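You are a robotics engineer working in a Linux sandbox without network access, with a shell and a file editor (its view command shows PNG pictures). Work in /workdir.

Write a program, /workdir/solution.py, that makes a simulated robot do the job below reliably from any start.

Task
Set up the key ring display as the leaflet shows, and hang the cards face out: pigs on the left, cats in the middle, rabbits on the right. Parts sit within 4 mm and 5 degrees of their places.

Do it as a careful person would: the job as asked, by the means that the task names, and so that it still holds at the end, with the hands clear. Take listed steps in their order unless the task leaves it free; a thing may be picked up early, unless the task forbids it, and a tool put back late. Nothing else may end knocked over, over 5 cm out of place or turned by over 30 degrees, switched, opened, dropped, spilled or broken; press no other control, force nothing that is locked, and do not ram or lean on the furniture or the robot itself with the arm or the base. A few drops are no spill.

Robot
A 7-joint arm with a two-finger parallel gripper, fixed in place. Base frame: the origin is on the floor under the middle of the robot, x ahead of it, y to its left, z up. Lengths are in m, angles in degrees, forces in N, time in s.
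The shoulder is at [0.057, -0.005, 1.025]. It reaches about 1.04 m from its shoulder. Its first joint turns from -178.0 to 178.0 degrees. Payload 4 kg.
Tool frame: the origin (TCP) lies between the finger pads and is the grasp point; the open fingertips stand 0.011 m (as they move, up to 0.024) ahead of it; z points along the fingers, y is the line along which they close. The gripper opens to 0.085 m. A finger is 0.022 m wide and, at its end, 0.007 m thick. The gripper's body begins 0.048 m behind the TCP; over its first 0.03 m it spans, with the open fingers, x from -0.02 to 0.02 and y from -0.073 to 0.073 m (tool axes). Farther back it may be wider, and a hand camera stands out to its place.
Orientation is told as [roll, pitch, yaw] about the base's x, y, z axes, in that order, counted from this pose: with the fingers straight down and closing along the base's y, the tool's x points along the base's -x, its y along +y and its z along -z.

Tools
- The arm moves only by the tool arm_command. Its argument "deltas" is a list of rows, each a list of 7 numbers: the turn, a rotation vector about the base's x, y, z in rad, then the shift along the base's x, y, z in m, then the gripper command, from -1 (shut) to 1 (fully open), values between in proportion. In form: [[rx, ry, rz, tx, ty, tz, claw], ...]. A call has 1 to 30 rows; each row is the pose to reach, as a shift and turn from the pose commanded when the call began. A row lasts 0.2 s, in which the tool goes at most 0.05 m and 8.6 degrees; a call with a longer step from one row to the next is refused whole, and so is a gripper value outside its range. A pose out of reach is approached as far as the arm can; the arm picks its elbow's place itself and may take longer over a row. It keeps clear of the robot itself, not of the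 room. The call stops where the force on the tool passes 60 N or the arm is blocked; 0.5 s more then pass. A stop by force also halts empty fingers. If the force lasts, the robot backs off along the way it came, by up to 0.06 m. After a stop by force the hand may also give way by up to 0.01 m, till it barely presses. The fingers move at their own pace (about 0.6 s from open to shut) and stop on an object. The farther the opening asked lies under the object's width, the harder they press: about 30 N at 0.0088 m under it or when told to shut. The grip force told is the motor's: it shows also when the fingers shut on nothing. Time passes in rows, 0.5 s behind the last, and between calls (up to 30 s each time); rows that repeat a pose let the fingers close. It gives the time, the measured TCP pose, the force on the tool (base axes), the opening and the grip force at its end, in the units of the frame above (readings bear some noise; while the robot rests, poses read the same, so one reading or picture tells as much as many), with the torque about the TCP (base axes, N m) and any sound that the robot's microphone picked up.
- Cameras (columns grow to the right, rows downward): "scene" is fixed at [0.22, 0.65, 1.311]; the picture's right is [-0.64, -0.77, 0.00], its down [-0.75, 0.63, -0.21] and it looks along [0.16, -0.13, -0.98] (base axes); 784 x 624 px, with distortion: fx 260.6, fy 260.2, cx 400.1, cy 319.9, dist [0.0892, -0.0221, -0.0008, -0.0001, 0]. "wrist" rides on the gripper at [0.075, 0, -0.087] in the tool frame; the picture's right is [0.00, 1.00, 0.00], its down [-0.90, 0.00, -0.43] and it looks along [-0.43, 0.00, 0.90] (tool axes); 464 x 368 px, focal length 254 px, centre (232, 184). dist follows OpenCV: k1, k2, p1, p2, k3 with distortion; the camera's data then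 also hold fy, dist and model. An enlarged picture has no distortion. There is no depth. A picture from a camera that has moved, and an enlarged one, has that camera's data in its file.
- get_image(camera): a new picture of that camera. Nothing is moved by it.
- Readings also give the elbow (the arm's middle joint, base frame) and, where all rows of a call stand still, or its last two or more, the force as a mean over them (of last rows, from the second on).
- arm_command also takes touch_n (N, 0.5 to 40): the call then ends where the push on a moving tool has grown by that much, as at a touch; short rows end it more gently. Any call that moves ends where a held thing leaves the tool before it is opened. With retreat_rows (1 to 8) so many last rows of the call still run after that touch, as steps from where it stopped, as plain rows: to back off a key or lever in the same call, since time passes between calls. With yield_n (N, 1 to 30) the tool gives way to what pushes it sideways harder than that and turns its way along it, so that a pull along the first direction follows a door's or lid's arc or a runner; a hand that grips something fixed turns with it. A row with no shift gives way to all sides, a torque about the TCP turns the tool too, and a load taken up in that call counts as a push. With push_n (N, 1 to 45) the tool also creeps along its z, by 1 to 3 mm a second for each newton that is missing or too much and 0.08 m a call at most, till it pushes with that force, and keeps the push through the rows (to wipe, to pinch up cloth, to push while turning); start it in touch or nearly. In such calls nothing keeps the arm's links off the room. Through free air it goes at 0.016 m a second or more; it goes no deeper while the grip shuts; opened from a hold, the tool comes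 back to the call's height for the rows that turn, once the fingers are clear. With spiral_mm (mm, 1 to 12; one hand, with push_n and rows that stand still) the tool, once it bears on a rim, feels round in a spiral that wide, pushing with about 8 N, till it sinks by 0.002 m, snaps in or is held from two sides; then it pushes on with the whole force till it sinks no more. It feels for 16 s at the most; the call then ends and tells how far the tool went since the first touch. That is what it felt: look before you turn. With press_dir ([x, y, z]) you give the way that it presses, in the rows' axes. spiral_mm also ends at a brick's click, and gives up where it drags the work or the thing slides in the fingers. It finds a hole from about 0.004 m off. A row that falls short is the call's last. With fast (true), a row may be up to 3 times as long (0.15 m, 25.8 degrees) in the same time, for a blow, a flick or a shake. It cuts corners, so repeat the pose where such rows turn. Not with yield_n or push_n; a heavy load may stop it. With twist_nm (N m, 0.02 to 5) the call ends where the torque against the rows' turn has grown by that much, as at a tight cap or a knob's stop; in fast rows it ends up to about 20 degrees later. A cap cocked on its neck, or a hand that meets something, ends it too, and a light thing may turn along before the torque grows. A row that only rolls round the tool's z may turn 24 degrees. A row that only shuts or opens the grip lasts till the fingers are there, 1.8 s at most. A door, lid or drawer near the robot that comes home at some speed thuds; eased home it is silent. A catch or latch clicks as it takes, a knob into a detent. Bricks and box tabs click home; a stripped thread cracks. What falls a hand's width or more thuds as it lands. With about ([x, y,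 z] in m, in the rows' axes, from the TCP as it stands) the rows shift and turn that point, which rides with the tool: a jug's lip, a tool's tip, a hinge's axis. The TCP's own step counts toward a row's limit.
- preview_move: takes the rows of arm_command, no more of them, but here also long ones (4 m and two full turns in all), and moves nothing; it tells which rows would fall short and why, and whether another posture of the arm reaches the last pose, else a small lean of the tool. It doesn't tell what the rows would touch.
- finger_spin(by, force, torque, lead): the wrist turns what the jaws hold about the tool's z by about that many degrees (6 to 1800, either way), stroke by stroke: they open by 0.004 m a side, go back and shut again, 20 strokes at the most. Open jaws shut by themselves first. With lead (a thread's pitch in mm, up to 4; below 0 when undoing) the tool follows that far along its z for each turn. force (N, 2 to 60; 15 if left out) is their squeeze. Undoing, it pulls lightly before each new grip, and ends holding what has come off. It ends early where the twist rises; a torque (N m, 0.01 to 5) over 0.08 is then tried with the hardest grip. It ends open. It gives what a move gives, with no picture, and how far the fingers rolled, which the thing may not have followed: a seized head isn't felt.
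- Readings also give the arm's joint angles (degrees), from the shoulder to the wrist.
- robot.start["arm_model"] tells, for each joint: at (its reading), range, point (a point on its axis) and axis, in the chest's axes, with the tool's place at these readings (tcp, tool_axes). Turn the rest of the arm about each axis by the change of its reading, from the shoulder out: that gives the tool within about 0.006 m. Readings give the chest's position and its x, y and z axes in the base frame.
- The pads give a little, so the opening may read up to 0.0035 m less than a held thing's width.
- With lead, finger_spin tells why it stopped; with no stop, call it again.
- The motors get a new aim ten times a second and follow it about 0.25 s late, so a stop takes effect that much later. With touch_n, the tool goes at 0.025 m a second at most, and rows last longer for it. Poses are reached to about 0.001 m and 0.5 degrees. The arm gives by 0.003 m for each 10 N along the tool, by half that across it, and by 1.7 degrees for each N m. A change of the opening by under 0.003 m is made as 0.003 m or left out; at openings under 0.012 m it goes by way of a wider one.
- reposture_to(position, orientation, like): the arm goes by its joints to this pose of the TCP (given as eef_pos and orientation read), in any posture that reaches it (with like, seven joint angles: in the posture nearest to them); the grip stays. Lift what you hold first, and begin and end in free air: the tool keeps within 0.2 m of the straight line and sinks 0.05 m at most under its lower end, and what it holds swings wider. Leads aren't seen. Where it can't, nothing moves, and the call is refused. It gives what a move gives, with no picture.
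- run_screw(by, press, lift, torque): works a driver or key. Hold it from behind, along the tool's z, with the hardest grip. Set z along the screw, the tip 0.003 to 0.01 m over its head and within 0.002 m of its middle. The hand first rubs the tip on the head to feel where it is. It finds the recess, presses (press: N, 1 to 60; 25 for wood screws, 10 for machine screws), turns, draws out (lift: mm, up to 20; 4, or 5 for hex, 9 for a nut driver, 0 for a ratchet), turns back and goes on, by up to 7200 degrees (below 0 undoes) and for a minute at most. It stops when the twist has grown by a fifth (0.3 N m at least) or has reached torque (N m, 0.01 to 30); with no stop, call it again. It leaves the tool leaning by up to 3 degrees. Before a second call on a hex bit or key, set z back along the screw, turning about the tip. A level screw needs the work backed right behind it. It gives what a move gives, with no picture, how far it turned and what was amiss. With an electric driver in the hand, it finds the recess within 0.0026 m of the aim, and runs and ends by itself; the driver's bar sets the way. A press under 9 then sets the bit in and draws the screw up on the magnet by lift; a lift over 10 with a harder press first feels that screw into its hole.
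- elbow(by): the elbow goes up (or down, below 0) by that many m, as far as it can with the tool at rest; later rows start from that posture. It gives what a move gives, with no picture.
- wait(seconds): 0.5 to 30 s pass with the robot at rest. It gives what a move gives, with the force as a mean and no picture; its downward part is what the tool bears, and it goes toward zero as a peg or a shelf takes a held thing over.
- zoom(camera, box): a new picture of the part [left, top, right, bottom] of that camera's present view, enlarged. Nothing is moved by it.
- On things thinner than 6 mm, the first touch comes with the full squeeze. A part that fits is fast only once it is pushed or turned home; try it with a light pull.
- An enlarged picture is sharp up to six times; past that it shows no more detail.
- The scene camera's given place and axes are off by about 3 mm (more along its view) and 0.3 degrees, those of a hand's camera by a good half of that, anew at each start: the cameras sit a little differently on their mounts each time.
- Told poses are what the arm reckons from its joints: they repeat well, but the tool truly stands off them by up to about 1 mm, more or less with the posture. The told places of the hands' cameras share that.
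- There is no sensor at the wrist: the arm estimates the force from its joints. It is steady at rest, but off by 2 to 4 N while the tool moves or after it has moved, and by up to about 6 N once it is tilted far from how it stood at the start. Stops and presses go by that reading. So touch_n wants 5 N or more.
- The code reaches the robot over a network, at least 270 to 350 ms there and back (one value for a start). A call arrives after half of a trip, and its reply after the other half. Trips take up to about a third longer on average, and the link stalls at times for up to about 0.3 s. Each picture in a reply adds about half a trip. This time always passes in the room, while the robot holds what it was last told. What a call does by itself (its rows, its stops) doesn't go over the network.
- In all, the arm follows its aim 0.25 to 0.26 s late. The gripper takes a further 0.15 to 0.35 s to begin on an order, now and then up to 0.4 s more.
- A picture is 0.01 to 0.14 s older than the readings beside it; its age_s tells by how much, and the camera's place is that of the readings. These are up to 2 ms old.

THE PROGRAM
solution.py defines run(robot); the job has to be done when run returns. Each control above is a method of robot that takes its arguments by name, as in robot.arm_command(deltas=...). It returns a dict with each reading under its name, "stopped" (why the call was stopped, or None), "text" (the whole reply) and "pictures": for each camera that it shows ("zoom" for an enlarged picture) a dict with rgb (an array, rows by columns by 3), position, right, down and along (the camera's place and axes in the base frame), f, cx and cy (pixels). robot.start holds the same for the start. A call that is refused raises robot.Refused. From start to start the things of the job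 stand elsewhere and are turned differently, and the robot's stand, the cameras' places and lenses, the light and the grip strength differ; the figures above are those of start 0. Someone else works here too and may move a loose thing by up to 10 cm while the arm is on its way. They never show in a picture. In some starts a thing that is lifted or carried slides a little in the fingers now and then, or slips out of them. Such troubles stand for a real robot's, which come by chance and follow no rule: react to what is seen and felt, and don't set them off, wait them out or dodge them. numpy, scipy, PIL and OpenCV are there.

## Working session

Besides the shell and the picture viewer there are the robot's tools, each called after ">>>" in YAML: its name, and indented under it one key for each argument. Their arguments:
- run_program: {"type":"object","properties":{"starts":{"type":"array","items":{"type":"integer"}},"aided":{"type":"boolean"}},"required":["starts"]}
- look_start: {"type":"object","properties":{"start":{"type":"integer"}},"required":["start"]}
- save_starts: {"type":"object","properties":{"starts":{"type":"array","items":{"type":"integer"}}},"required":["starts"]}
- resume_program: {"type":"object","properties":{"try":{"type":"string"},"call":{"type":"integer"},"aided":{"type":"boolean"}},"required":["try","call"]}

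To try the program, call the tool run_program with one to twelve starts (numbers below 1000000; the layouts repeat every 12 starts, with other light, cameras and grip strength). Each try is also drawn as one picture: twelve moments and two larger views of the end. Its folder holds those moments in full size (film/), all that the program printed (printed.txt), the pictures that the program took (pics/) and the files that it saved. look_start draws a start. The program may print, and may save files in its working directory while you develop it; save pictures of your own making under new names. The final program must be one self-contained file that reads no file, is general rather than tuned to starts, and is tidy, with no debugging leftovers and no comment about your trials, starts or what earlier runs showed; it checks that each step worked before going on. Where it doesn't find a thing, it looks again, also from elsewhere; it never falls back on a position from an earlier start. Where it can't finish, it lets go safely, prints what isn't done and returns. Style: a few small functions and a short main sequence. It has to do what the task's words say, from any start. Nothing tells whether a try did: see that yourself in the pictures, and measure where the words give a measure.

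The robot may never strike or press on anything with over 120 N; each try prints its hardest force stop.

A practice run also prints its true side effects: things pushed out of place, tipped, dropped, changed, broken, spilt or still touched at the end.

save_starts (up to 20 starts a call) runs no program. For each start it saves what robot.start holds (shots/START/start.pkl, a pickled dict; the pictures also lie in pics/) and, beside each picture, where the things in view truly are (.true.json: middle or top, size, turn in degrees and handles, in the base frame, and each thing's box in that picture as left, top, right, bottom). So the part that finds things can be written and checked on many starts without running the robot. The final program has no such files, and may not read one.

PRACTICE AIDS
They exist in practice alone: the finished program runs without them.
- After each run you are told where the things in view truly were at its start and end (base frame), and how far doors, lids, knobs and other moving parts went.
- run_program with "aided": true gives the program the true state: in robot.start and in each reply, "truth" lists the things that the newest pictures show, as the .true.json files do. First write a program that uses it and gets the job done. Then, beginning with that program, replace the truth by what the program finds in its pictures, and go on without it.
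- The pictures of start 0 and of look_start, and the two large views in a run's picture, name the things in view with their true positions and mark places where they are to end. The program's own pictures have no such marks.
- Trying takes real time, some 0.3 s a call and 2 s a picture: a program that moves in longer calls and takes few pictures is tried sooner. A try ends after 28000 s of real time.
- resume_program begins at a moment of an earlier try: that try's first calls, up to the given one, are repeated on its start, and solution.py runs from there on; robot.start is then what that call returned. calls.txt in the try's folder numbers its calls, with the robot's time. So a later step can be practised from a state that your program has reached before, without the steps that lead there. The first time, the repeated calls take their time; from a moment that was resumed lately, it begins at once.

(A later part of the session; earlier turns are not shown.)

```bash
cd /workdir && cat src/f_vision.py
```

```text
# ---------------------------------------------------------------- seeing

# Ranges of hue (degrees), saturation and lightness, on log scales in which the bench top is the reference,
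# and for thin things how much darker they are than what lies beside them.
ANY = (-999, 999)
COLOURS = {
    "pink": [(-18, 45), (0.17, 2), ANY], "yellow": [(-110, -68), (0.42, 3), (-1.2, 2)],
    "blue": [(115, 170), (0.17, 2), ANY], "green": [(-185, -135), (0.15, 2), ANY],
    "white": [ANY, (-1, 0.15), (-0.25, 2)], "grey": [ANY, (-1, 0.24), (-1.2, 2)], "dark": [ANY, ANY, (-5, -0.45)],
    "red wood": [(-50.5, -25), (0.17, 0.7), ANY], "dark wood": [(-62, 0), (0.15, 2), (-5, -0.2), (0.17, 9)],
    "pale wood": [(-100, -56), (0.14, 0.55), (-0.6, 2)], "bright wood": [(-100, -56), (0.14, 0.45), (0.24, 2)]}
SOFTNESS = (3, 0.04, 0.1, 0.1)
WHITE_FROM_BENCH = np.array([-0.19, 0.28, 0], np.float32)


def tones(rgb):
    """Red and blue against green, and lightness, on log scales."""
    logs = np.log(cv2.GaussianBlur(np.float32(rgb), (0, 0), 0.8) + 6)
    return cv2.transform(logs, np.float32([[1, -1, 0], [0, -1, 1], [0.5, 0.5, 0]]))


class View:
    """A picture without distortion, its camera, what is known to stand in it, and maps of its edges and colours."""

    def __init__(self, rgb, camera, f, centre, white, hand=NO_BOXES):
        self.rgb, self.camera, self.f, self.centre = cv2.GaussianBlur(np.float32(rgb), (0, 0), 0.7), camera, f, centre
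        self.eye, self.size = origin(camera), np.array(rgb.shape[1::-1])
        red, blue, light = cv2.split(tones(rgb) - white)
        darker = cv2.morphologyEx(light, cv2.MORPH_BLACKHAT, np.ones((int(0.04 * f) * 2 + 1,) * 2))
        self.features, self.maps = (np.degrees(np.arctan2(blue, red)), np.hypot(red, blue), light, darker), {}
        self.depth = np.pad(np.full(self.size[::-1] - 8, np.inf, np.float32), 4)
        self.screen(hand, afresh=False)
        self.past_hand = self.depth.copy()

    def pixels(self, points):
        local = (points - self.eye) @ self.camera[:3, :3]
        return local[..., :2] / np.maximum(local[..., 2:], 0.02) * self.f + self.centre

    def rays(self, pixels):
        return np.append((pixels - self.centre) / self.f, np.ones((len(pixels), 1)), 1) @ self.camera[:3, :3].T

    def screen(self, boxes, afresh=True):
        """Take what lies behind these boxes as out of sight."""
        if afresh:
            self.depth = self.past_hand.copy()
        for body, corners in zip(boxes, self.pixels(apply(boxes, CORNERS))):
            (left, top), (right, bottom) = np.clip([corners.min(0), corners.max(0) + 1], 0, self.size).astype(int)
            part = self.depth[top:bottom, left:right]
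            rays = self.rays(np.mgrid[top:bottom, left:right][::-1].reshape(2, -1).T)
            np.minimum(part, entering(self.eye, rays, body[None]).reshape(part.shape) + 2 * MM, part)

    def spend(self, colour, boxes):
        """Take this colour within the outlines of these boxes as accounted for."""
        spent = np.zeros(self.depth.shape, np.uint8)
        for corners in self.pixels(apply(boxes, CORNERS)):
            cv2.fillConvexPoly(spent, cv2.convexHull(np.int32(corners.round())), 1)
        self.map(colour)[cv2.dilate(spent, np.ones((5, 5))) > 0] = -0.2
        self.maps = {key: found for key, found in self.maps.items() if key[0] != colour or not key[1]}

    def edge_map(self):
        """Edge strength from 0 to 1, as a complex number at twice the angle across the edge."""
        light = cv2.blur(self.rgb.mean(2), (7, 7))[..., None] + 40
        gx, gy = (cv2.Sobel(self.rgb, -1, *order, scale=0.125) / light for order in ((1, 0), (0, 1)))
        doubled = ((gx + 1j * gy) ** 2).sum(2)
        return doubled / (np.abs(doubled) + 0.05 ** 2)

    def colour_map(self, colour):
        """From 1, where the colour is, down to -0.6."""
        inside = [np.minimum(feature - low, high - feature) / soft
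                  for feature, (low, high), soft in zip(self.features, COLOURS[colour], SOFTNESS)]
        return np.clip(np.min(inside, 0), -0.6, 1)

    def map(self, name, blur=0):
        if (name, blur) not in self.maps and blur:
            sharp = self.map(name)
            planes = sharp.view(np.float32).reshape(*sharp.shape, -1)
            self.maps[name, blur] = cv2.GaussianBlur(planes, (0, 0), blur).view(sharp.dtype).reshape(sharp.shape)
        elif (name, blur) not in self.maps:
            self.maps[name, blur] = self.edge_map() if name == "edges" else self.colour_map(name)
        return self.maps[name, blur]

    def project(self, poses, points):
        """For the same points at many poses: pixels as complex numbers, their indices, and which are in sight."""
        cameras = np.float32((inv(self.camera) @ poses)[:, :3].transpose(1, 0, 2).reshape(-1, 4))
        x, y, z = (cameras @ np.float32(np.append(points, np.ones((len(points), 1)), 1).T)).reshape(3, len(poses), -1)
        scale = np.float32(self.f) / np.maximum(z, 0.02)
        u, v = x * scale + np.float32(self.centre[0]), y * scale + np.float32(self.centre[1])
        column, row = (np.clip(w + 0.5, 0, int(size) - 1).astype(np.intp) for w, size in zip((u, v), self.size))
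        index = row * self.size[0] + column
        return u + 1j * v, index, (z > 0) & (z < self.depth.take(index))

    def sees(self, shape, T, points):
        """Which of these points of a shape at T are in sight."""
        return self.project(T[None], points)[2][0] & ~hidden(self.eye, apply(T, points), T @ shape.screens)


def showing(shape, eyes):
    """Which edges face each of these eyes, which are given in the shape's own axes."""
    left, right = (eyes @ shape.edges[:, k].T > (shape.edges[:, 0] * shape.edges[:, k]).sum(1) for k in (2, 3))
    return np.where(shape.rounded, left != right, left | right)


def match(shape, poses, views, vague):
    """How well colours and edges of the shape agree with the views at each pose, for poses vague by so many m."""
    score = np.zeros(len(poses))
    area, radius = norm(shape.spots[:, 1], axis=1).sum(), norm(shape.edges[:, 0], axis=1).max()
    outline = norm(shape.edges[:, 1], axis=1) @ np.where(shape.rounded, 0.12, 1)
    for view in views:
        local = apply(inv(view.camera), origin(poses))
        bounds = np.stack([-view.centre, view.size - view.centre]) / view.f * local[:, None, 2:]
        near = (np.abs(local[:, :2] - bounds.mean(1)) < np.ptp(bounds, axis=1) / 2 + 1.3 * radius).all(1)
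        if not near.any():
            continue
        T = poses[near]
        eyes = ((view.eye - origin(T))[:, None] @ T[:, :3, :3])[:, 0]
        distance = norm(eyes, axis=1)
        blur = 2 ** int(np.clip(np.round(np.log2(vague * view.f / np.median(distance))), 0, 4))
        _, index, seen = view.project(T, shape.spots[:, 0])
        seen = seen * np.maximum(eyes @ shape.spots[:, 1].T - (shape.spots[:, 0] * shape.spots[:, 1]).sum(1), 0)
        for colour in sorted(set(shape.colours)):
            these = shape.colours == colour
            found = (view.map(colour.lstrip("-"), blur // 2).take(index[:, these]) * seen[:, these]).sum(1)
            score[near] += found / distance / area * (-3 if colour[0] == "-" else 3)
        shown = showing(shape, eyes)
        rows = np.flatnonzero(shown.any(0))
        middles, index, seen = view.project(T, shape.edges[rows, 0])
        along = view.project(T, shape.edges[rows, 0] + shape.edges[rows, 1] / 10)[0] - middles
        found = -(view.map("edges", blur).take(index) * along.conj() ** 2).real / (np.abs(along) + 1e-6)
        score[near] += (found * (seen & shown[:, rows])).sum(1) * distance / view.f * 25 * blur ** 0.6 / outline
    return score


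def climb(shape, starts, views, spread, axes=np.eye(3), rounds=8, crowd=56):
    """From each start, the best matching pose within about spread (a step), by the cross-entropy method."""
    best, root = np.zeros((len(starts), 1, 6)), np.tile(np.eye(6), (len(starts), 1, 1))
    middle = best
    for vague in np.geomspace(max(spread[3:].max() / 2, 0.7 * MM), 0.5 * MM, rounds):
        steps = np.concatenate([best, middle + rng.normal(size=(len(starts), crowd, 6)) @ root], 1)
        poses = nudged(starts[:, None], steps * spread, axes)
        score = match(shape, poses.reshape(-1, 4, 4), views, vague).reshape(len(starts), -1) - 0.004 * (steps ** 2).sum(2)
        elite = np.take_along_axis(steps, np.argsort(-score)[:, :crowd // 7, None], 1)
        away, best, middle = elite - middle, elite[:, :1], elite.mean(1, keepdims=True)
        scatter = 0.75 * np.swapaxes(away, 1, 2) @ away / away.shape[1] + 0.2 * np.swapaxes(root, 1, 2) @ root
        root = np.swapaxes(np.linalg.cholesky(scatter), 1, 2)
    return nudged(starts, best[:, 0] * spread, axes), score.max(1)


def edge_misses(shape, T, view, reach):
    """For the edges in sight: middles, directions across them in the picture, how far off the picture's nearest
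    edge within reach (m) is, in pixels and in reaches, how strong that edge is, and their lengths in pixels."""
    shown = showing(shape, apply(inv(T), view.eye[None]))[0] & view.sees(shape, T, shape.edges[:, 0])
    middles, extents = apply(T, shape.edges[shown, 0]), shape.edges[shown, 1] @ T[:3, :3].T
    pixels = view.pixels(middles)
    along = (view.pixels(middles + extents / 10) - pixels) * 10
    across, reach = unit(along[:, ::-1] * [1, -1]), max(reach * view.f / norm(view.eye - origin(T)), 1.2)
    if not shown.any():
        return middles, across, *np.zeros((4, 0))
    offsets = np.arange(-np.ceil(1.5 * reach) - 1, np.ceil(1.5 * reach) + 1.1, 0.5)
    grid = np.float32(pixels[:, None] + across[:, None] * offsets[:, None])
    profile = sum(cv2.remap(view.rgb, grid + np.float32(k * unit(along)[:, None]), None, cv2.INTER_LINEAR,
                            borderMode=cv2.BORDER_REPLICATE) for k in (-1.5, 0, 1.5)) / 3
    slope = norm(profile[:, 2:] - profile[:, :-2], axis=2)
    strength = 1 - 1 / (1 + (slope / (profile[:, 1:-1].mean(2) + 40) / 0.03) ** 2)
    before, here, after = slope[:, :-2], slope[:, 1:-1], slope[:, 2:]
    peaks = (here >= before) * (here > after) * strength[:, 1:-1]
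    pick = np.arange(len(peaks)), (peaks * here ** 0.5 * np.exp(-(offsets[2:-2] / reach) ** 2)).argmax(1)
    fine = 0.25 * (after - before)[pick] / np.maximum((2 * here - before - after)[pick], 1e-6)
    off = offsets[2:-2][pick[1]] + np.clip(fine, -0.5, 0.5)
    return middles, across, off, off / reach, peaks[pick], norm(along, axis=1)


def refine(shape, T, prior, views, spread, axes=np.eye(3)):
    """T moved onto the edges in the views, and held near prior as far as spread says. Each 10 mm of edge is
    trusted to half a pixel and 0.12 mm."""
    for reach in np.array([1.5, 1, 0.7, 0.5, 0.4, 0.4]) * MM:
        from_prior = (step_between(prior, T).reshape(2, 3) @ axes).ravel()
        rows, misses = [np.diag(1 / spread)], [-from_prior / spread]
        for view in views:
            middles, across, off, share, strength, length = edge_misses(shape, T, view, reach)
            moved = apply(nudged(T, np.eye(6) * 1e-5, axes) @ inv(T), middles)
            slopes = ((view.pixels(moved) - view.pixels(middles)) * across).sum(2).T / 1e-5
            per_mm = view.f * MM / norm(middles - view.eye, axis=1)
            weight = np.sqrt(strength * length / per_mm / 10 / (1 + (share / 0.4) ** 2)) / np.hypot(0.5, 0.12 * per_mm)
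            rows.append(slopes * weight[:, None])
            misses.append(off * weight)
        T = nudged(T, np.linalg.lstsq(np.concatenate(rows), np.concatenate(misses), rcond=None)[0], axes)
    return T


def agreement(kind, T, views):
    """The shares of the edges and of the colour in sight that the views bear out, and how much is in sight."""
    shape, edges, colours = kind.shape, np.array([0, 1e-6]), np.array([0, 1e-10])
    middles, areas = np.swapaxes(shape.spots[shape.colours == kind.colour], 0, 1)
    for view in views:
        _, _, _, share, strength, length = edge_misses(shape, T, view, 0.6 * MM)
        edges += length @ (strength * np.exp(-share ** 2)), length.sum()
        seen = np.maximum((unit(apply(inv(T), view.eye[None]) - middles) * areas).sum(1), 0) * view.sees(shape, T, middles)
        colours += seen @ (view.map(kind.colour).take(view.project(T[None], middles)[1][0]) > 0), seen.sum()
    return np.array([edges[0] / edges[1], colours[0] / colours[1], colours[1] / (norm(areas, axis=1).sum() + 1e-8)])


def leeway(tilt, yaw, across, up):
    """A spread: degrees about the level axes and the upright one, mm along them."""
    return np.concatenate([np.radians([tilt, tilt, yaw]), np.array([across, across, up]) * MM])


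def slack(kind, mm):
    """The spread within which no corner of a thing on the bench moves by much more than so many mm."""
    angle = np.degrees(mm * MM / norm(kind.shape.edges[:, 0], axis=1).max())
    return leeway(angle, 1.5 * angle, mm, mm / 2)


def best_fit(kind, starts, views, spread, axes=np.eye(3)):
    """The pose near one of the starts that matches the views best, and how far they bear it out."""
    starts = np.reshape(starts, (-1, 4, 4))
    found, score = climb(kind.shape, starts, views, spread, axes)
    found = np.array([refine(kind.shape, found[k], starts[k], views, spread, axes) for k in np.argsort(-score)[:4]])
    best = found[match(kind.shape, found, views, 0.5 * MM).argmax()]
    shares = agreement(kind, best, views)
    FITLOG(kind, starts[0], best, views, shares, (shares > kind.least).all(), axes)
    return best, shares


def fit(kind, starts, views, spread):
    """The best fit, or None if the views don't show such a thing there."""
    best, shares = best_fit(kind, starts, views, spread)
    return best if (shares > kind.least).all() else None


def track(thing, kind, views, spreads, axes=np.eye(3)):
    """Set a thing's pose by these views: within the first spread, unless a wider one matches clearly better.
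    Gives how far its farthest corner has moved."""
    before, fits = thing.corners, []
    for count, spread in zip((4, 5, 8), spreads):
        starts = nudged(thing.pose, rng.normal(size=(count, 6)) * (spread - spreads[0]) * 0.7, axes)
        found, (edges, colour, _) = best_fit(kind, starts, views, spread, axes)
        if edges > min(kind.least[0], 0.42) and colour > kind.least[1] - 0.38:
            fits.append((edges - 0.12 * (spread is not spreads[0]), found))
            if edges > 0.78:
                break
    if not fits:
        raise Trouble(f"the {kind.shape.name} is not where it was thought to be")
    thing.pose = max(fits, key=lambda pair: pair[0])[1]
    return norm(thing.corners - before, axis=1).max()


def settled(kind, T):
    """T, set exactly upright or flat where a thing of this kind nearly is so."""
    axes = T[:3, 2:3].T if len(kind.same) > 1 else T[:3, :3].T
    up = max(np.concatenate([axes, -axes]), key=lambda axis: axis[2])
    return T if kind in CARDS or up[2] < 0.99 else nudged(T, np.append(np.cross(up, Z), np.zeros(3)))


def in_sight(thing, views):
    """The thing's kind without what is hidden of it, so that no fit gains by drawing it out of its place."""
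    shape = copy.copy(thing.kind.shape)
    edges, spots = (np.any([view.sees(shape, thing.pose, rows[:, 0]) for view in views], 0)
                    for rows in (shape.edges, shape.spots))
    if not (edges.any() and spots.any()):
        raise Trouble(f"the {shape.name} is hidden")
    shape.edges, shape.rounded = shape.edges[edges], shape.rounded[edges]
    shape.spots, shape.colours = shape.spots[spots], shape.colours[spots]
    return replace(thing.kind, shape=shape)


def refit(thing, views, mm):
    """Track a thing that stands or lies within about so many mm of where it was."""
    wide, thing.pose = slack(thing.kind, mm), settled(thing.kind, thing.pose)
    steady = thing.kind not in CARDS and np.abs(thing.pose[2, :3]).max() > 0.9999
    close = np.minimum(wide, leeway(0.3, 90, 99, 0.7) if steady else leeway(3, 90, 99, 99))
    return track(thing, in_sight(thing, views), views, [close, 2 * wide, 4 * wide])
```

```bash
cd /workdir && cat src/i_plan.py
```

```text
# ---------------------------------------------------------------- places

@dataclass(eq=False)
class Place:
    """A pose for a part: the way out of it, how deep the part is in, and the mouths (holder, point) it goes into.
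    As drawn, it is told in the axes of its base, and a holder is the place of an earlier part."""
    kind: Kind
    pose: np.ndarray
    out: np.ndarray = field(default_factory=Z.copy)
    depth: float = 0.0
    mouths: list = field(default_factory=list)
    base: Kind = PLINTH
    drawn: "Place" = None
    risk: float = 0.0

    def points(self):
        return np.array([origin(holder.pose @ shift(point)) for holder, point in self.mouths])

    def way(self, *gaps):
        """Poses of the part when it is out of the mouth by these gaps."""
        return shift((self.depth + np.array(gaps))[:, None] * self.out) @ self.pose

    def turned_like(self, T):
        """Of the poses that are the same as this one, the nearest to T."""
        poses = self.pose @ self.kind.same
        return poses[apart(poses, T)[1].argmin()]

    def has(self, thing, distance=5 * MM, angle=9):
        off = apart(self.turned_like(thing.pose), thing.pose)
        return thing.kind is self.kind and off[0] < distance and off[1] < angle + (7.5 if len(self.kind.same) > 1 else 0)


def leaflet_steps():
    """The parts' places on the plinth in the leaflet's order; a mouth names the step that set its holder."""
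    steps = [Place(PLINTH, EYE)]
    posts = [Place(POST, at(s * 110, 12.5, 102) @ turn(Z, 90 + 90 * s), Z, 24 * MM, [(steps[0], (s * 110, 12.5, 15))])
             for s in (-1, 1)]
    grooves = [(post, (s * 103, 12.5, 213)) for s, post in zip((-1, 1), posts)]
    panels = [Place(PANEL, at(0, 12.5, foot + 42), Z, (213 - foot) * MM, grooves) for foot in (15, 99)]
    steps += [*posts, *panels, Place(HEADER, at(0, 12.5, 209), Z, 30 * MM, grooves)]
    steps += [Place(FINIAL, at(s * 114.5, 12.5, 225.8), Z, 8.2 * MM, [(post, (s * 114.5, 12.5, 213))])
              for s, post in zip((-1, 1), posts)]
    for panel, height in zip(panels, (85, 169)):
        holes = at(np.array(COLUMNS), 5, height) @ turn(X, 78)
        pegs = [Place(PEG, hole @ at(z=13), hole[:3, 2], 12 * MM, [(panel, origin(hole) / MM)]) for hole in holes]
        tips = holes @ at(z=38) @ turn(X, 1.3)
        steps += pegs + [Place(kind, shift(origin(tip @ at(z=-21))) @ turn(X, 3) @ at(z=-26.3), tip[:3, 2], 22.8 * MM,
                               [(peg, origin(tip) / MM)]) for kind, peg, tip in zip(CARDS, pegs, tips)]
    return steps


def slots(kind):
    """The places for a kind of part in its holder."""
    holder, poses, depth = SLOTS[kind]
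    top = origin(holder.shape.boxes[0])[2] * 2
    return [Place(kind, T, Z, depth * MM, [(Place(holder, EYE), (origin(T) * [1, 1, 0] + top * Z) / MM)], holder, risk=0.3)
            for T in poses]


STEPS = leaflet_steps()
STORES = [place for kind in SLOTS for place in slots(kind)]


def located(bench, drawn):
    """A drawn place as its base now stands, moved to where its mouths have been seen."""
    base = level(bench.one(drawn.base).pose)
    place = Place(drawn.kind, base @ drawn.pose, base[:3, :3] @ drawn.out, drawn.depth, drawn=drawn, risk=drawn.risk)
    holders = [bench.placed.get(earlier) if earlier.mouths else bench.one(earlier.kind) for earlier, _ in drawn.mouths]
    if holders and None not in holders:
        points = np.array([point for _, point in drawn.mouths]) * MM
        place.mouths = [(holder, origin(inv(earlier.pose) @ shift(point)))
                        for holder, (earlier, _), point in zip(holders, drawn.mouths, points)]
        seen, points = place.points(), apply(base, points)
        twist = turn(Z, heading(seen[-1] - seen[0]) - heading(points[-1] - points[0]))
        place.pose = shift(seen.mean(0)) @ twist @ shift(-points.mean(0)) @ place.pose
    return place


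def places_for(bench, kind, drawn):
    return [located(bench, place) for place in drawn if place.kind is kind and bench.all(place.base)]


def place_of(bench, thing):
    """Where a thing is, and how it comes out of there."""
    for place in places_for(bench, thing.kind, STEPS[1:] + STORES):
        sunk = (origin(thing.pose) - origin(place.pose)) @ place.out
        if -0.01 < sunk < place.depth and any(Place(thing.kind, shift(sunk * place.out) @ place.pose @ T).has(thing, 0.008, 15)
                                              for T in thing.kind.alike):
            upright = thing.pose[:3, 2] * np.sign(thing.pose[2, 2])
            return Place(thing.kind, thing.pose, upright if place.out[2] > 0.9 else place.out, place.depth - sunk, place.mouths)
    return Place(thing.kind, thing.pose)


def topples(kind, T):
    """Whether a thing that is let go on the board at this pose falls over: a card that leans back sinks onto its back."""
    return kind in CARDS and -0.9 < T[2, 1] < -0.2


def landing(kind, T, share=1.0):
    """Where a thing that is let go on the board comes to lie, or is after that share of its way there."""
    if not topples(kind, T):
        return T
    foot = T @ at(z=-38 * np.sign(T[2, 2]))
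    return nudged(foot, share * step_between(foot, facing(np.cross(Z, T[:3, 0]), T[:3, 0], origin(foot)))) @ inv(foot) @ T


def rests(bench, thing, shunned=NO_BOXES):
    """Free places where a thing can be put down for a while: in its holder, or on the board."""
    kind, others = thing.kind, np.concatenate([bench.boxes(thing), shunned])
    places = [place for place in places_for(bench, kind, STORES * (kind not in CARDS))
              if clearance(place.pose @ kind.shape.boxes[None],
                           np.concatenate([bench.boxes(thing, place.mouths[0][0]), shunned]))[0] > 4 * MM]
    spots = bench.frame @ products(at(x=np.arange(-400, 401, 25)), at(y=np.arange(-130, 131, 26)))
    for (lie, risk), yaw in itertools.product(RESTING[kind], range(0, 360, 90 if len(kind.same) == 1 else 360)):
        lie = shift(-Z * lowest(kind.shape, lie)) @ turn(Z, yaw) @ lie
        bodies = (spots @ landing(kind, lie))[:, None] @ kind.shape.boxes
        on_board = within(bench.frame @ box(870, 320, 2000), apply(bodies[:, 0], CORNERS)).all(1)
        room = clearance(bodies, others, 0.06) * on_board
        worth = room - 0.1 * np.abs(norm((origin(spots) - SHOULDER)[:, :2], axis=1) - 0.5) + (room > 0.012)
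        places += [Place(kind, spots[k] @ lie, risk=risk) for k in [worth.argmax()] if room[k] > 0.012]
    return places


# ---------------------------------------------------------------- grips

PLAY = 7 * MM
REGRIP = 1.0


@dataclass(eq=False)
class Grip:
    """A tool pose in a part's axes, the part's width between the fingers, and how poor a hold that is."""
    pose: np.ndarray
    width: float
    flaw: float


def grips(kind, width, closing, pinches, bite, flaw=0.0, lever=0.0, step=15, past=None):
    """Grips across a part from all round the closing axis, with the fingertips bite mm past each pinch point, or
    with their leading corner past mm behind the part's xz plane. A pinch far off the middle is poorer by lever."""
    across = facing(np.roll(closing, 1), np.roll(closing, 2)) @ HALF_TURNS[[0] if len(kind.same) > 1 else [0, 3]]
    found = []
    for pinch, way in itertools.product(pinches, products(turn(closing, np.arange(0.0, 360, step)), across)):
        T = at(*pinch) @ way @ shift(Z * (bite * MM - fingertip(width * MM)))
        if past is not None:
            T = at(y=np.sign(way[1, 2] + 1e-6) * (past - 11 * abs(way[1, 0]))) @ T
        found.append(T)
    room = clearance(np.array(found)[:, None] @ hand_boxes(width * MM)[4:], kind.shape.boxes)
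    return [Grip(T, width * MM, flaw + lever * norm(origin(T @ shift(Z * 0.012)))) for T, free in zip(found, room) if free > 0]


def along(axis, values, base=(0, 0, 0)):
    return [np.array(base) + axis * value for value in values]


def card_grips(kind):
    return (grips(kind, 46, X, along(Z, (-22, -8, 6, 20)), 0, 0.8, 5, past=1.4)
            + grips(kind, 46, X, along(Z, (-22, -8, 6, 20)), 0, 0.3, 5, past=4.5)
            + grips(kind, 46, X, along(Z, (-20, -5, 10, 22)), 0, 0.0, 5, past=8)
            + grips(kind, 76, Z, along(X, (-8, 8)), 0, 2.0, past=1.4) + grips(kind, 76, Z, along(X, (-8, 8)), 0, 1.5, past=5)
            + grips(kind, 2.3, Y, along(X, (-12, 0, 12), 28 * Z), 4, 1.0, step=30))


GRIPS = {
    POST: grips(POST, 30, Y, along(Z, (0, 25, 50, 75, 95)), 8, 0, 12) + grips(POST, 30, X, along(Z, (0, 50, 95)), 8, 1, 12),
    PANEL: grips(PANEL, 15, Y, along(X, range(-60, 61, 15), 28 * Z), 6, 0, 12, step=10),
    HEADER: (grips(HEADER, 15, Y, [(x, 0, z) for x in range(-75, 76, 25) for z in (-12, 12)], 6, 0, 12)
             + grips(HEADER, 52, Z, along(X, range(-90, 91, 30)), 0, 0.5, 12, past=6)
             + grips(HEADER, 52, Z, along(X, range(-60, 61, 30)), 0, 1.5, 12, past=2.5)),
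    FINIAL: grips(FINIAL, 21.2, Y, [(0, 0, 0)], 6) + grips(FINIAL, 21.2, Y, [(0, 0, 3)], 6.5, 0.4),
    PEG: grips(PEG, 8, Y, along(Z, [17]), 1) + grips(PEG, 8, Y, along(Z, (0, 13)), 4, 3),
    **{kind: card_grips(kind) for kind in CARDS}}
# How a part may be put down on the board, and how risky that is.
RESTING = {POST: [(turn(Y, -90), 0), (EYE, 0.3)], PANEL: [(EYE, 1)], FINIAL: [(EYE, 3)], PEG: [],
           HEADER: [(EYE, 0.3), (turn(Y, 90), 1), (turn(Y, -90), 1)],
           **{kind: list(zip(turn(X, np.array([104, -90, -18, -162])), (0.5, 0, 0.3, 0.5))) for kind in CARDS}}


@dataclass
class Handling:
    """How many mm under its width a thing is gripped and past its seat it is pressed, by how many degrees it may sit
    askew between the pads, and by how many mm the empty hand draws back and the thing is lifted out."""
    squeeze: float = 9
    press: float = 3
    wobble: float = 0.3
    back: float = 70
    lift: float = 40


HANDLING = {PLINTH: Handling(), POST: Handling(), PANEL: Handling(), HEADER: Handling(), FINIAL: Handling(6, 2.5, 3),
            PEG: Handling(9, 3, 1), **{kind: Handling(5, 0.3, 3, 45, 26) for kind in CARDS}}


def hand_way(place, tools):
    """For tool poses at a place: those with the empty hand drawn back, and those with the part lifted out."""
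    handling = HANDLING[place.kind]
    back = tools[:, None] @ at(z=-handling.back * np.array([0, 0.2, 0.5, 1]))
    return back, place.way(0.01, handling.lift * MM) @ inv(place.pose) @ tools[:, None]


def grip_costs(bench, camera, thing, place, choices, placing):
    """For each grip: the cost of using it at a place (inf: not possible) and the tool pose that does it best.
    At the end of the reach a board may be taken with a lean of the hand, which it follows as the fingers close."""
    leans = np.array([0.0, -8, 8] if place.kind in (PANEL, HEADER) and not placing else [0.0])
    leaning = at(z=10) @ turn(X, leans) @ at(z=-10)
    tools = np.concatenate([products(place.pose, place.kind.same, grip.pose, leaning) for grip in choices])
    widths, cost = np.repeat([[grip.width, grip.flaw / 2] for grip in choices], len(tools) // len(choices), 0).T
    cost += np.resize((10 if place.mouths else 2) * (leans != 0), len(cost))
    wrists = origin(tools) - HAND * tools[:, :3, 2]
    cost[(norm(wrists - SHOULDER, axis=1) > 0.731) | (tools[:, 2, 2] > 0.1)] = np.inf
    sunk = min(clearance(place.pose @ place.kind.shape.boxes[None], bench.ground())[0], 0)
    ground, others = np.concatenate([shift(Z * sunk) @ bench.ground(), STAND]), bench.boxes(thing)
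    fall = landing(place.kind, place.pose, np.linspace([0], [1], 7)) if placing and topples(place.kind, place.pose) else NO_BOXES
    around = np.concatenate([others, products(fall, place.kind.shape.boxes)])
    for width in np.unique(widths):
        these = np.flatnonzero((widths == width) & np.isfinite(cost))
        back, lifted = hand_way(place, tools[these])
        for poses, opening, boxes, least in ((back[:, :1], width, ground, -1.2 * MM), (back, width + PLAY, around, 0.8 * MM),
                                             (lifted, width, others, 2 * MM), (back[:, :1], width + PLAY, ground, -1.2 * MM)):
            left = np.isfinite(cost[these])
            bodies = poses[left][:, :, None] @ hand_boxes(opening)
            room = clearance(bodies.reshape(-1, poses.shape[1] * bodies.shape[2], 4, 4), boxes, 6 * MM)
            cost[these[left]] += np.where(room < least, np.inf, (6 * MM - room) * (80 if boxes is ground else 150))
    these = np.flatnonzero(np.isfinite(cost))
    if len(these):
        joints, effort = efforts(np.concatenate([way[:, ::-1][:, [0, -1]] for way in hand_way(place, tools[these])], 1))
        arm_room = clearance(arm_boxes(joints[np.arange(len(these)), effort.argmin(1)]), np.concatenate([ground, others]))
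        cost[these] += effort.min(1) + np.where(arm_room < 0.012, np.inf, 0)
    if placing and place.mouths:
        for k in np.flatnonzero(np.isfinite(cost)):
            cost[k] += blindness(camera, place, tools[k], widths[k])
    cost, tools = cost.reshape(len(choices), -1), tools.reshape(len(choices), -1, 4, 4)
    return cost.min(1), tools[np.arange(len(choices)), cost.argmin(1)]


def blindness(camera, place, tool, width):
    """How poorly the camera will see the mouths of a place, and the end of the part that goes in."""
    mouths = place.points()
    lifted = place.way(0.015)[0] @ inv(place.pose) @ tool
    eye, ends = origin(lifted @ camera.lens), mouths + 0.015 * place.out
    slant = np.degrees(np.arccos(unit(eye - mouths) @ place.out))
    outside = (np.abs(camera.pixels(lifted, mouths) - camera.size / 2) > camera.size / 2 - 15).any(1)
    covered = hidden(eye, ends, lifted @ hand_screens(width))
    return (2 * outside + covered + 0.04 * np.maximum(np.abs(slant - 45) - 15, 0)).mean()


def stages(bench, camera, thing, goals, between):
    """The cost of going on from each place (the goals first), and of going on with each grip."""
    def costs_at(place):
        return grip_costs(bench, camera, thing, place, GRIPS[thing.kind], True)[0]

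    arriving = np.array([costs_at(place) for place in goals + between])
    leaving = np.array([costs_at(Place(thing.kind, landing(thing.kind, place.pose))) if topples(thing.kind, place.pose) else costs
                        for place, costs in zip(goals + between, arriving)])
    risks = np.array([place.risk for place in goals + between])
    further = risks + np.repeat([0, np.inf], [len(goals), len(between)])
    for _ in range(3):
        onward = (arriving + further[:, None]).min(0)
        further[len(goals):] = (risks + REGRIP + (leaving + onward).min(1))[len(goals):]
    return further, (arriving + further[:, None]).min(0)
```

```bash
cd /workdir && cat src/g_bench.py src/e_kit.py && cat dev/hooks.py dev/xpress.py
```

```text
# ---------------------------------------------------------------- finding things on the bench

WORK_AREA = box(1070, (-215, 340), 2000)


def lowest(shape, poses):
    """The height of the lowest corner at each pose."""
    return apply(poses[..., None, :, :] @ shape.boxes, CORNERS)[..., 2].min((-1, -2))


def within(region, points):
    return (np.abs(apply(inv(region), points)) < 1).all(-1)


def all_boxes(things, part="boxes"):
    return np.concatenate([NO_BOXES] + [getattr(thing, part) for thing in things])


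def best_few(poses, scores, count):
    """The best poses that differ from each other."""
    poses, kept = poses[np.argsort(-scores)], []
    while len(poses) and len(kept) < count:
        kept.append(poses[0])
        distance, angle = apart(poses, poses[0])
        poses = poses[(distance > 0.015) | (angle > 25)]
    return np.array(kept)


def patches(view, colour, join, wanted, count=800):
    """Rays through the patches of a colour, most of them near a patch's middle; gaps of join pixels are closed."""
    mask = cv2.morphologyEx(np.uint8(view.map(colour, 2) > 0.1), cv2.MORPH_CLOSE, np.ones((join, join)))
    _, labels, stats, middles = cv2.connectedComponentsWithStats(mask)
    rows, columns = np.nonzero(labels)
    pixels, labels = np.stack([columns, rows], 1), labels[rows, columns]
    chance = wanted(view.rays(pixels)) / np.sqrt(stats[labels, cv2.CC_STAT_AREA])
    if not chance.any():
        return np.zeros((0, 3))
    drawn = rng.choice(len(pixels), count, p=chance / chance.sum())
    middles = middles[labels[drawn]]
    return view.rays(middles + (pixels[drawn] - middles) * rng.uniform(0, 1, (count, 1)) ** 2)


def frame_through(poses):
    """The frame of the board, from the poses of its holders."""
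    seen, packed = origin(np.array(poses)), origin(np.array(list(PACKING.values())))
    twist = turn(Z, heading(seen[1:].mean(0) - seen[0]) - heading(packed[1:].mean(0) - packed[0]))
    return shift(seen.mean(0)) @ twist @ shift(-packed.mean(0))


class Bench:
    """What is known of the bench: the frame of the kit's board, and the things on and around it."""

    def __init__(self, frame):
        self.frame, self.things, self.placed = frame, [], {}

    def all(self, kind):
        return [thing for thing in self.things if thing.kind is kind]

    def one(self, kind):
        if not self.all(kind):
            raise Trouble(f"the {kind.shape.name} is not to be seen")
        return self.all(kind)[0]

    def boxes(self, *without, part="boxes"):
        return all_boxes([thing for thing in self.things if thing not in without], part)

    def ground(self):
        return self.frame @ [BOARD, TABLE]

    def obstacles(self, *without):
        return np.concatenate([self.ground(), self.boxes(*without)])

    def display(self):
        """The broad parts of the display so far, and all of them as one thing."""
        broad = {step: part for step, part in self.placed.items() if step.kind in (PLINTH, POST, PANEL, HEADER)}
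        shape = joined(*[(step.kind.shape, step.pose) for step in broad])
        return broad.values(), Thing(Kind(shape, "red wood", 1, [EYE], least=(0.45, 0, 0)), level(self.one(PLINTH).pose))

    def stand(self, T):
        """Take the display to stand at this pose, with all its parts in their places."""
        for step, part in self.placed.items():
            part.pose = T @ step.pose

    def homes(self, kind):
        """The poses in which a kind of part is packed."""
        if kind in LAID_OUT:
            return self.frame @ np.reshape(LAID_OUT[kind], (-1, 4, 4))
        holder, poses, _ = SLOTS[kind]
        return self.one(holder).pose @ poses @ (at(y=-3.3) @ turn(X, 6) if kind in CARDS else EYE)

    def floor(self):
        """The boxes that things can lie on."""
        return np.concatenate([self.ground(), all_boxes([thing for thing in self.things if thing.kind in (PLINTH, *PACKING)])])

    def holds(self, points):
        """Which points are on the part of the bench where things may lie."""
        return within(self.frame @ WORK_AREA, points) & ~within(self.one(LEAFLET).pose @ box(440, (0, 400), 1000), points)

    def guesses(self, kind, view):
        """Poses in which a thing would lie where the view shows its colour."""
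        def reach(rays, height):
            return view.eye + rays * ((height - view.eye[2]) / rays[:, 2])[:, None]

        rays = np.concatenate([patches(view, kind.colour, join, lambda rays: self.holds(reach(rays, self.frame[2, 3])))
                               for join in (7, 55)])
        poses = turn(Z, rng.uniform(0, 360, len(rays))) @ rng.choice(kind.lies, len(rays))
        if kind in CARDS and len(poses):
            poses = pose(spin(rng.normal(size=(len(rays), 3)) * 0.15)) @ poses
        heights = view.eye[2] + rays[:, 2] * np.minimum(entering(view.eye, rays, self.floor()), 2)
        poses[:, :3, 3] = reach(rays, heights - lowest(kind.shape, poses))
        return poses

    def search(self, kind, views):
        """Look all over the views for one more thing of a kind."""
        poses = self.homes(kind) if kind is LEAFLET else np.concatenate([self.guesses(kind, view) for view in views])
        if not len(poses):
            return None
        tilt = 12 if kind in CARDS else 2 if kind is FINIAL else 0.7
        poses = best_few(poses, match(kind.shape, poses, views, 4 * MM), 10)
        poses = best_few(*climb(kind.shape, poses, views, leeway(tilt, 10, 10, 4)), 8 // len(kind.alike) if kind in CARDS else 1)
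        return fit(kind, products(poses, kind.alike), views, leeway(tilt / 2, 3, 3, 2))

    def missing(self):
        return [kind for kind in KINDS if len(self.all(kind)) < kind.count]

    def add(self, thing, views):
        self.things.append(thing)
        for view in views:
            view.screen(thing.screens, afresh=False)
            for colour in {thing.kind.colour, "white"} if thing.kind in CARDS else {thing.kind.colour}:
                view.spend(colour, thing.boxes)

    def find(self, kind, starts, views, spread):
        """Add a thing of this kind at each of the starts where the views show one."""
        for start in starts[np.argsort(-match(kind.shape, starts, views, 2 * MM))]:
            if len(self.all(kind)) < kind.count and agreement(kind, start, views)[1] > 0.5 * kind.least[1]:
                found = fit(kind, [start] * 2, views, spread)
                if found is not None:
                    self.add(Thing(kind, settled(kind, found)), views)


# ---------------------------------------------------------------- the kit
# Each part has the axes it will have in the display: x to the right, y to the back, z up.

FRONT = turn(X, 90)
HALF_TURNS = np.array([EYE, turn(X, 180), turn(Y, 180), turn(Z, 180)])
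SPINS = turn(Z, np.arange(0.0, 360, 15))
COLUMNS = (-62, 0, 62)


@dataclass(eq=False)
class Kind:
    """A kind of thing: its shape and colour, how many there are, how it can lie, and which turns leave it the same."""
    shape: Shape
    colour: str
    count: int
    lies: list
    alike: np.ndarray = field(default_factory=lambda: EYE[None])
    same: np.ndarray = field(default_factory=lambda: EYE[None])
    least: tuple = (0.45, 0.45, 0.01)


@dataclass(eq=False)
class Thing:
    kind: Kind
    pose: np.ndarray
    lost: bool = False

    @property
    def boxes(self):
        return self.pose @ self.kind.shape.boxes

    @property
    def corners(self):
        return apply(self.boxes, CORNERS).reshape(-1, 3)

    @property
    def screens(self):
        return self.pose @ self.kind.shape.screens


def plinth():
    shape = Shape("plinth", 12).block(box(280, 114.6, 30), "red wood")
    for x in (-110, 110):
        shape.mark(at(x, 12.5, 15), 30.9, 30.9, weight=4)
    return shape.mark(at(y=-57.5) @ FRONT, 152, 20, "grey")


def post():
    shape = Shape("post", 9).block(box(29.8, 29.8, (-109, 111)), "red wood", 2).solid(box(26, 26, (-111, -109)))
    shape.line([(14.9, 7.9, 111), (14.9, 7.9, -87), (14.9, -7.9, -87), (14.9, -7.9, 111)], X)
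    shape.line([(14.9, 7.9, -87), (14.9, -7.9, -87)], X, weight=5)
    shape.line([(14.9, 7.9, 111), (6.2, 7.9, 111), (6.2, -7.9, 111), (14.9, -7.9, 111)], Z, weight=3)
    return shape.mark(at(-4.5, 0, 111), 8.7, 8.7, round=True, weight=3)


def panel():
    shape = Shape("panel", 10).block(box(206, 15, 84), "pale wood", 3)
    for x in COLUMNS:
        shape.mark(at(x, -7.5, 28) @ FRONT, 8.7, 8.9, "dark", round=True, weight=3)
    return shape


def header():
    return Shape("header", 9).block(box(206, 15, 52), "green", 3)


def finial():
    egg = [(10.6 * np.sin(a), -14.2 * np.cos(a)) for a in np.radians(np.arange(20, 181, 16))]
    shape = Shape("finial", 3).turned([(0, -21), (4, -21), (4, -13)], "").bare(box(50, 50, 50))
    shape.turned(egg, "white", rounded=True).screened(box(12, 12, 16))
    return shape.solid(box(19, 19, (-13, 14)), box(7.6, 7.6, (-21, -13)), screen=False)


def peg():
    profile = [(0, -25), (2.7, -25), (3.94, -23), (3.94, 23), (2.7, 25), (0, 25)]
    return Shape("peg", 4).turned(profile, "dark wood").bare(box(9, 9, (24, 26))).solid(box(7.6, 7.6, 50), screen=False).screened(box(5, 5, 48))


def card(colour):
    shape = Shape(colour + " card", 4).block(box(46, 2.3, 76), colour).solid(box(20, (-13, -1), (-22, -2)))
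    shape.mark(at(0, -1.15, -4.5) @ FRONT, 41, 41, "grey").bare(box(26, 9, (-25, 2)))
    for side in (FRONT, inv(FRONT)):
        shape.mark(at(z=26.3) @ side @ at(z=1.15), 12, 12, "-" + colour, round=True, weight=3)
    return shape


def holder(name, size, places, opening, round=False):
    """A block of the kit, with its origin under its middle and slots or holes in its top."""
    shape = Shape(name, 11).block(box(*size[:2], (0, size[2])), "pale wood")
    shape.colours[shape.spots[:, 1, 2] > 0] = "bright wood"
    for x, y in places:
        shape.mark(at(x, y, size[2]), *opening, round=round)
    return Kind(shape, "bright wood", 1, [EYE], least=(0.4, 0.05, 0.05))


def leaflet():
    sheet = Shape("leaflet", 20).block(box(420, (0, 3), (0, 297)), "white")
    return joined((sheet, turn(X, -30))).solid(box(420, (60, 150), (0, 90)), screen=False)


FLAT = [turn(X, 90), turn(X, -90)]
PLINTH = Kind(plinth(), "red wood", 1, [EYE], HALF_TURNS[::3], least=(0.55, 0.3, 0.01))
POST = Kind(post(), "red wood", 2, [turn(Y, -90), EYE], products(HALF_TURNS[:2], SPINS[::6]), least=(0.55, 0.3, 0.01))
PANEL = Kind(panel(), "pale wood", 2, [EYE, *FLAT], HALF_TURNS, least=(0.45, 0.35, 0.01))
HEADER = Kind(header(), "green", 1, [EYE, turn(Y, 90), *FLAT], HALF_TURNS, least=(0.35, 0.5, 0.01))
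FINIAL = Kind(finial(), "white", 2, [EYE, turn(X, 84)], same=SPINS)
PEG = Kind(peg(), "dark wood", 6, [FRONT], same=products(HALF_TURNS[:2], SPINS), least=(0.6, 0.15, 0.01))
CARDS = [Kind(card(colour), colour, 2, FLAT * 2 + list(turn(X, np.array([30.0, 60, 120, -30, -60, -120]))), HALF_TURNS)
         for colour in ("pink", "yellow", "blue")]

RACK_SLOTS = [(0, y) for y in (-55, 0, 55)]
CARD_SLOTS = list(itertools.product((-80, 0, 80), (-35, 35)))
PEG_HOLES = list(itertools.product((-82.5, -27.5, 27.5, 82.5), (-27.5, 27.5)))
RACK = holder("rack", (230, 150, 20), RACK_SLOTS, (209, 18))
CARD_BLOCK = holder("card block", (230, 110, 18), CARD_SLOTS, (48, 3.4))
PEG_BLOCK = holder("peg block", (210, 100, 20), PEG_HOLES, (9, 9), round=True)
LEAFLET = Kind(leaflet(), "white", 1, [EYE], least=(0.4, 0.35, 0.01))

KINDS = [RACK, CARD_BLOCK, PEG_BLOCK, LEAFLET, PLINTH, HEADER, *CARDS, FINIAL, PANEL, POST, PEG]

# How the kit is packed on its board, and where in each holder the parts stand.
PACKING = {RACK: at(-295.6, 73.5), CARD_BLOCK: at(295, 75.7), PEG_BLOCK: at(290.3, -89)}
BENCH_HEIGHT = 0.75
BOARD, TABLE = box(880, 330, (-9, 0)), box(1400, (-230, 700), (-300, -9))
SLOTS = {**{kind: (RACK, products(at(*np.transpose(RACK_SLOTS), height), HALF_TURNS[::3]), 14)
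            for kind, height in ((PANEL, 48), (HEADER, 32))},
         PEG: (PEG_BLOCK, at(*np.transpose(PEG_HOLES), 31), 14), FINIAL: (PEG_BLOCK, at(*np.transpose(PEG_HOLES), 32.8), 8.2),
         **{kind: (CARD_BLOCK, products(at(*np.transpose(CARD_SLOTS), 43), HALF_TURNS[::3]), 13) for kind in CARDS}}
LAID_OUT = {**PACKING, POST: at(-290, np.array([-62, -127]), 15) @ turn(Y, -90),
            LEAFLET: products(at(x=np.arange(-400, 401, 20)), at(y=np.arange(190, 331, 14), z=-9), turn(Z, np.arange(-15.0, 16, 5)))}



# ======== dev hooks
import re, os, pickle, time, traceback, sys
np.set_printoptions(linewidth=250, suppress=True, precision=2)
NAMED = {q.shape.name: q for q in KINDS}
class DEV: calls = 0; t0 = time.time(); depth = 0; nfit = 0; hands = None; log = None; troubles = 0; t = 0
class Halt(BaseException): pass
def LOG(*a): print('%d %.0fs ' % (DEV.calls, time.time() - DEV.t0) + re.sub(r'\.(?=[ \]])', '', re.sub(r'(?<=[ \[]) +| +(?=\])', '', ' '.join(map(str, a)))).replace('-0 ', '0 ').replace('-0]', '0]'), file=DEV.log, flush=True)
def bf(T):
    L = inv(DEV.hands.bench.frame) @ T if DEV.hands else T
    return '%s x%s z%s' % ((origin(L) / MM).round().astype(int), L[:3, 0].round(1), L[:3, 2].round(1))
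def overlay(v, s, T):
    im = np.ascontiguousarray(np.uint8(np.clip(v.rgb, 0, 255))[..., ::-1])
    m = apply(T, s.edges[:, 0]); e = s.edges[:, 1] @ T[:3, :3].T; e = unit(e) * np.minimum(norm(e, axis=1), 0.006)[:, None]
    ok = showing(s, apply(inv(T), v.eye[None]))[0] & v.sees(s, T, s.edges[:, 0])
    for a, b in zip(v.pixels(m - e / 4)[ok], v.pixels(m + e / 4)[ok]):
        if abs(a).max() < 5000: cv2.line(im, tuple(np.int32(a * 16)), tuple(np.int32(b * 16)), (255, 0, 0) if 'blue' not in s.name else (0, 0, 255), 1, cv2.LINE_AA, 4)
    return im
WORDS = {'pink card': 'pig', 'yellow card': 'cat', 'blue card': 'rabbit', 'peg': 'wooden peg', 'panel': 'peg panel', 'post': 'post', 'plinth': 'plinth', 'header': 'header', 'finial': 'finial'}
def err(kind, T, axes):
    c = [np.array(t['centre']) for t in getattr(DEV, 'truth', None) or [] if WORDS.get(kind.shape.name, '?') in t['name'] and 'centre' in t]
    mid = origin(T @ (at(z=-3.4) if kind is FINIAL else at(y=-6.3) if kind in CARDS else EYE))
    return 'ERR %s' % ((min((mid - q for q in c), key=norm) @ DEV.hands.bench.frame[:3, :3]) / MM).round(1) if c else ''
def FITLOG(kind, start, best, views, shares, ok, axes):
    if kind is None: return LOG(start)
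    if views and views[0].size[0] > 500: return
    DEV.nfit += 1; d = (step_between(start, best).reshape(2, 3) @ axes)
    LOG('fit#%d' % DEV.nfit, kind.shape.name, shares[:2], np.degrees(d[0]).round(1), (d[1] / MM).round(1), err(kind, best, axes))
    if views and views[0].size[0] < 500:
        cv2.imwrite('fits/%d.jpg' % DEV.nfit, np.hstack([overlay(v, kind.shape, best) for v in views]))
        pickle.dump((kind.shape.name, start, best, axes, [(cv2.imencode('.png', v.raw)[1], v.camera, v.f, v.centre, v.white, v.scr) for v in views]), open('fits/%d.pkl' % DEV.nfit, 'wb'))
_vi, _vs = View.__init__, View.screen
def vi(self, rgb, camera, f, centre, white, hand=NO_BOXES): self.scr = NO_BOXES; self.hand = hand; _vi(self, rgb, camera, f, centre, white, hand); self.raw, self.white = np.uint8(rgb), white
def vs(self, boxes, afresh=True): self.scr = np.concatenate([self.hand, boxes]) if afresh else np.concatenate([self.scr, boxes]); _vs(self, boxes, afresh)
View.__init__, View.screen = vi, vs
class Proxy:
    def __init__(self, robot): self.r, self.start, self.Refused = robot, robot.start, robot.Refused
    def __getattr__(self, name):
        def call(**k):
            DEV.calls += 1
            try: r = getattr(self.r, name)(**k)
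            except self.Refused as e: DEV.calls -= 1; LOG('REFUSED', name, str(e)[:150]); raise
            if r.get('stopped') or ('touch_n' in k and norm(r['force'])>4.5) or 'thud' in r['text']:
                LOG(name, len(k.get('deltas', [])), 'F', np.round(r['force'], 1), 'w%.1f' % (r['width'] / MM), 'STOP ' + str(r['stopped'])[8:44] if r.get('stopped') else '', 'THUD' * ('thud' in r['text']))
            if name not in ('zoom', 'get_image'):
                print(DEV.calls, name[:3], len(k.get('deltas', [])), 'dt%.1f' % (r['t'] - DEV.t), (np.array(k['deltas'][-1][3:6]) / MM).round(1) if 'deltas' in k else '', (np.array(r['eef_pos']) / MM).round(1), np.round(r['orientation'], 1), 'q', np.round(r['joint angles']).astype(int), 'F', np.round(r['force'], 1), 'w%.1f' % (r['width'] / MM), r['stopped'] or '', file=DEV.log2, flush=True)
                if CFG.get('film', 0) and DEV.calls >= CFG['film']: self.r.get_image(camera='wrist')
            DEV.t = r.get('t', DEV.t); DEV.truth = r.get('truth')
            if DEV.calls >= CFG.get('until', 1e9): raise Halt('until')
            if time.time() - DEV.t0 > CFG.get('limit', 3000): raise Halt('time')
            return r
        return call
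def pegs():
    if not getattr(DEV, 'truth', None): return
    T = DEV.hands.arm.robot.r.get_image(camera='scene')['truth']; DEV.calls += 1
    P = [t for t in T if 'plinth' in t['name']][0]; R = turn(Z, P['yaw'])[:3, :3]
    rows = sorted(((t['centre'][2] > 0.9, ((np.array(t['centre']) - P['centre']) @ R / MM).round(1), t.get('tilt')) for t in T if 'wooden peg' in t['name'] and t['centre'][2] > 0.82), key=lambda r: (r[0], r[1][0]))
    LOG('PEGS', *['%s %s' % (r[1][1:], r[2]) for r in rows])
def save(tag):
    h = DEV.hands; b = h.bench; ix = b.things.index
    st = dict(things=[(t.kind.shape.name, t.pose) for t in b.things], placed={STEPS.index(s): ix(t) for s, t in b.placed.items() if t in b.things}, frame=b.frame,
              cam={k: v for k, v in vars(h.camera).items() if k != 'arm'}, held=ix(h.arm.held) if h.arm.held else None, hold=h.arm.hold, asked=h.arm.asked, width=h.width, tag=tag,
              joints=h.arm.joints, tool=h.arm.tool, armwidth=h.arm.width)
    pickle.dump(st, open('state/%d.pkl' % DEV.calls, 'wb'))
def restore(st, arm):
    e = Lookout.__new__(Lookout); e.arm, e.surveys = arm, 1; e.camera = HandCamera.__new__(HandCamera); vars(e.camera).update(st['cam'], arm=arm)
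    e.bench = b = Bench(st['frame']); b.things = [Thing(NAMED[n], P) for n, P in st['things']]; b.placed = {STEPS[s]: b.things[t] for s, t in st['placed'].items()}
    arm.gripped = arm.width; arm.asked, arm.hold, arm.held = st['asked'], st['hold'], None if st['held'] is None else b.things[st['held']]
    return e
def brief(a):
    if isinstance(a, Thing): return a.kind.shape.name + bf(a.pose)
    if isinstance(a, Place): return ('step%d ' % STEPS.index(a.drawn or a) if (a.drawn or a) in STEPS else 'slot ' if a.mouths else 'rest ') + a.kind.shape.name + (bf(a.pose) if a not in STEPS else '')
    if isinstance(a, Grip): return 'grip%.0f@%s z%s x%s' % (a.width / MM, (origin(a.pose @ shift(Z * fingertip(a.width))) / MM).round().astype(int), a.pose[:3, 2].round(1), a.pose[:3, 0].round(1))
    if isinstance(a, np.ndarray) and a.shape == (3,): return str((a / MM).round(1))
    return ''
def traced(owner, name, saves=False, result=False):
    f = getattr(owner, name) if owner else globals()[name]
    def g(*a, **k):
        if name == 'carry_out' and STEPS.index(a[1]) > 8: pegs()
        if saves: save(name)
        if name == 'carry_out' and STEPS.index(a[1]) > CFG.get('last', 99): raise Halt('last step')
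        if not result: LOG(name, *map(brief, a))
        DEV.depth += 1
        try: r = f(*a, **k)
        finally: DEV.depth -= 1
        if result: LOG(name, a[2] / MM if name == 'insert' else '', '->', r, 'left %.1f' % ((origin(DEV.hands.arm.held.pose) - origin(a[1].pose)) @ a[1].out / MM) if name == 'insert' else '', 'w%.1f g%.0f' % (DEV.hands.arm.width / MM, DEV.hands.arm.reply['gripper_force']) if name == 'grasp' else '')
        return r
    setattr(owner, name, g) if owner else globals().update({name: g})
for n in ('carry_out', 'put', 'pick'): traced(Handler, n, True)
for n in ('park', 'free'): traced(Handler, n)
for n in ('grasp', 'insert'): traced(Handler, n, result=True)
for n in ('inspect',): traced(Lookout, n)
traced(None, 'set_plinth', True); traced(None, 'drag')
_lo, _hi, _li, _bo, _run = Lookout.look_over, Handler.__init__, Lookout.__init__, back_off, run
def lo(self):
    if CFG.pop('skip', 0): return
    len(self.bench.placed) > 8 and pegs(); LOG('look_over'); _lo(self); save('looked'); LOG('missing', [k.shape.name for k in self.bench.missing()], 'undone', [STEPS.index(s) for s in undone(self.bench)])
def hi(self, *a):
    _hi(self, *a); DEV.hands = self
    if 'state' in CFG: self.width = CFG['st']['width']
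def li(self, arm):
    if 'state' in CFG: CFG['st'] = pickle.load(open(CFG['state'], 'rb')); vars(self).update(vars(restore(CFG['st'], arm)))
    else: _li(self, arm)
def back_off(*a):
    LOG('TROUBLE', repr(sys.exc_info()[1]), [f.name for f in traceback.extract_tb(sys.exc_info()[2]) if f.name != 'g'][1:]); DEV.troubles += 1; save('trouble')
    if DEV.troubles > CFG.get('troubles', 99): raise Halt('troubles')
    _bo(*a)
Lookout.look_over, Handler.__init__, Lookout.__init__ = lo, hi, li
def run(robot):
    DEV.log, DEV.log2 = open('log.txt', 'w'), open('moves.txt', 'w'); os.makedirs('fits', exist_ok=True); os.makedirs('state', exist_ok=True); DEV.t0 = time.time(); DEV.calls = CFG.get('call', 0)
    try: _run(Proxy(robot))
    except Halt as e: print('halt', e)
    except Exception: LOG(traceback.format_exc()); print(traceback.format_exc()[-300:])
    LOG('END t', DEV.t); print('calls', DEV.calls, 'real', round(time.time() - DEV.t0), 'troubles', DEV.troubles)

def FINE(robot, tag):
    T = robot.r.get_image(camera='scene')['truth']; DEV.calls += 1
    f = lambda w, lo, hi: sorted([t for t in T if w in t['name'] and lo < t['centre'][2] < hi and abs(t['centre'][0] + t['centre'][1] - 0.81) < 0.05], key=lambda t: t['centre'][0])
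    y = lambda L: np.array([(t['centre'][0] + t['centre'][1]) / 2 ** .5 * 1000 for t in L]).round(1)
    LOG(tag, 'low', y(f('wooden', .82, .9)), [t['tilt'] for t in f('wooden', .82, .9)], 'cards', y(f('card', .8, .85)), 'up', y(f('wooden', .9, 1)), 'pan', y(f('panel', .8, .85)), y(f('panel', .85, 1)))
def _run(robot):
    self = Handler(Lookout(Arm(robot))); arm = self.arm
    FINE(robot, 'start')
    for step in self.loaded_pegs(): self.reseat(step)
```

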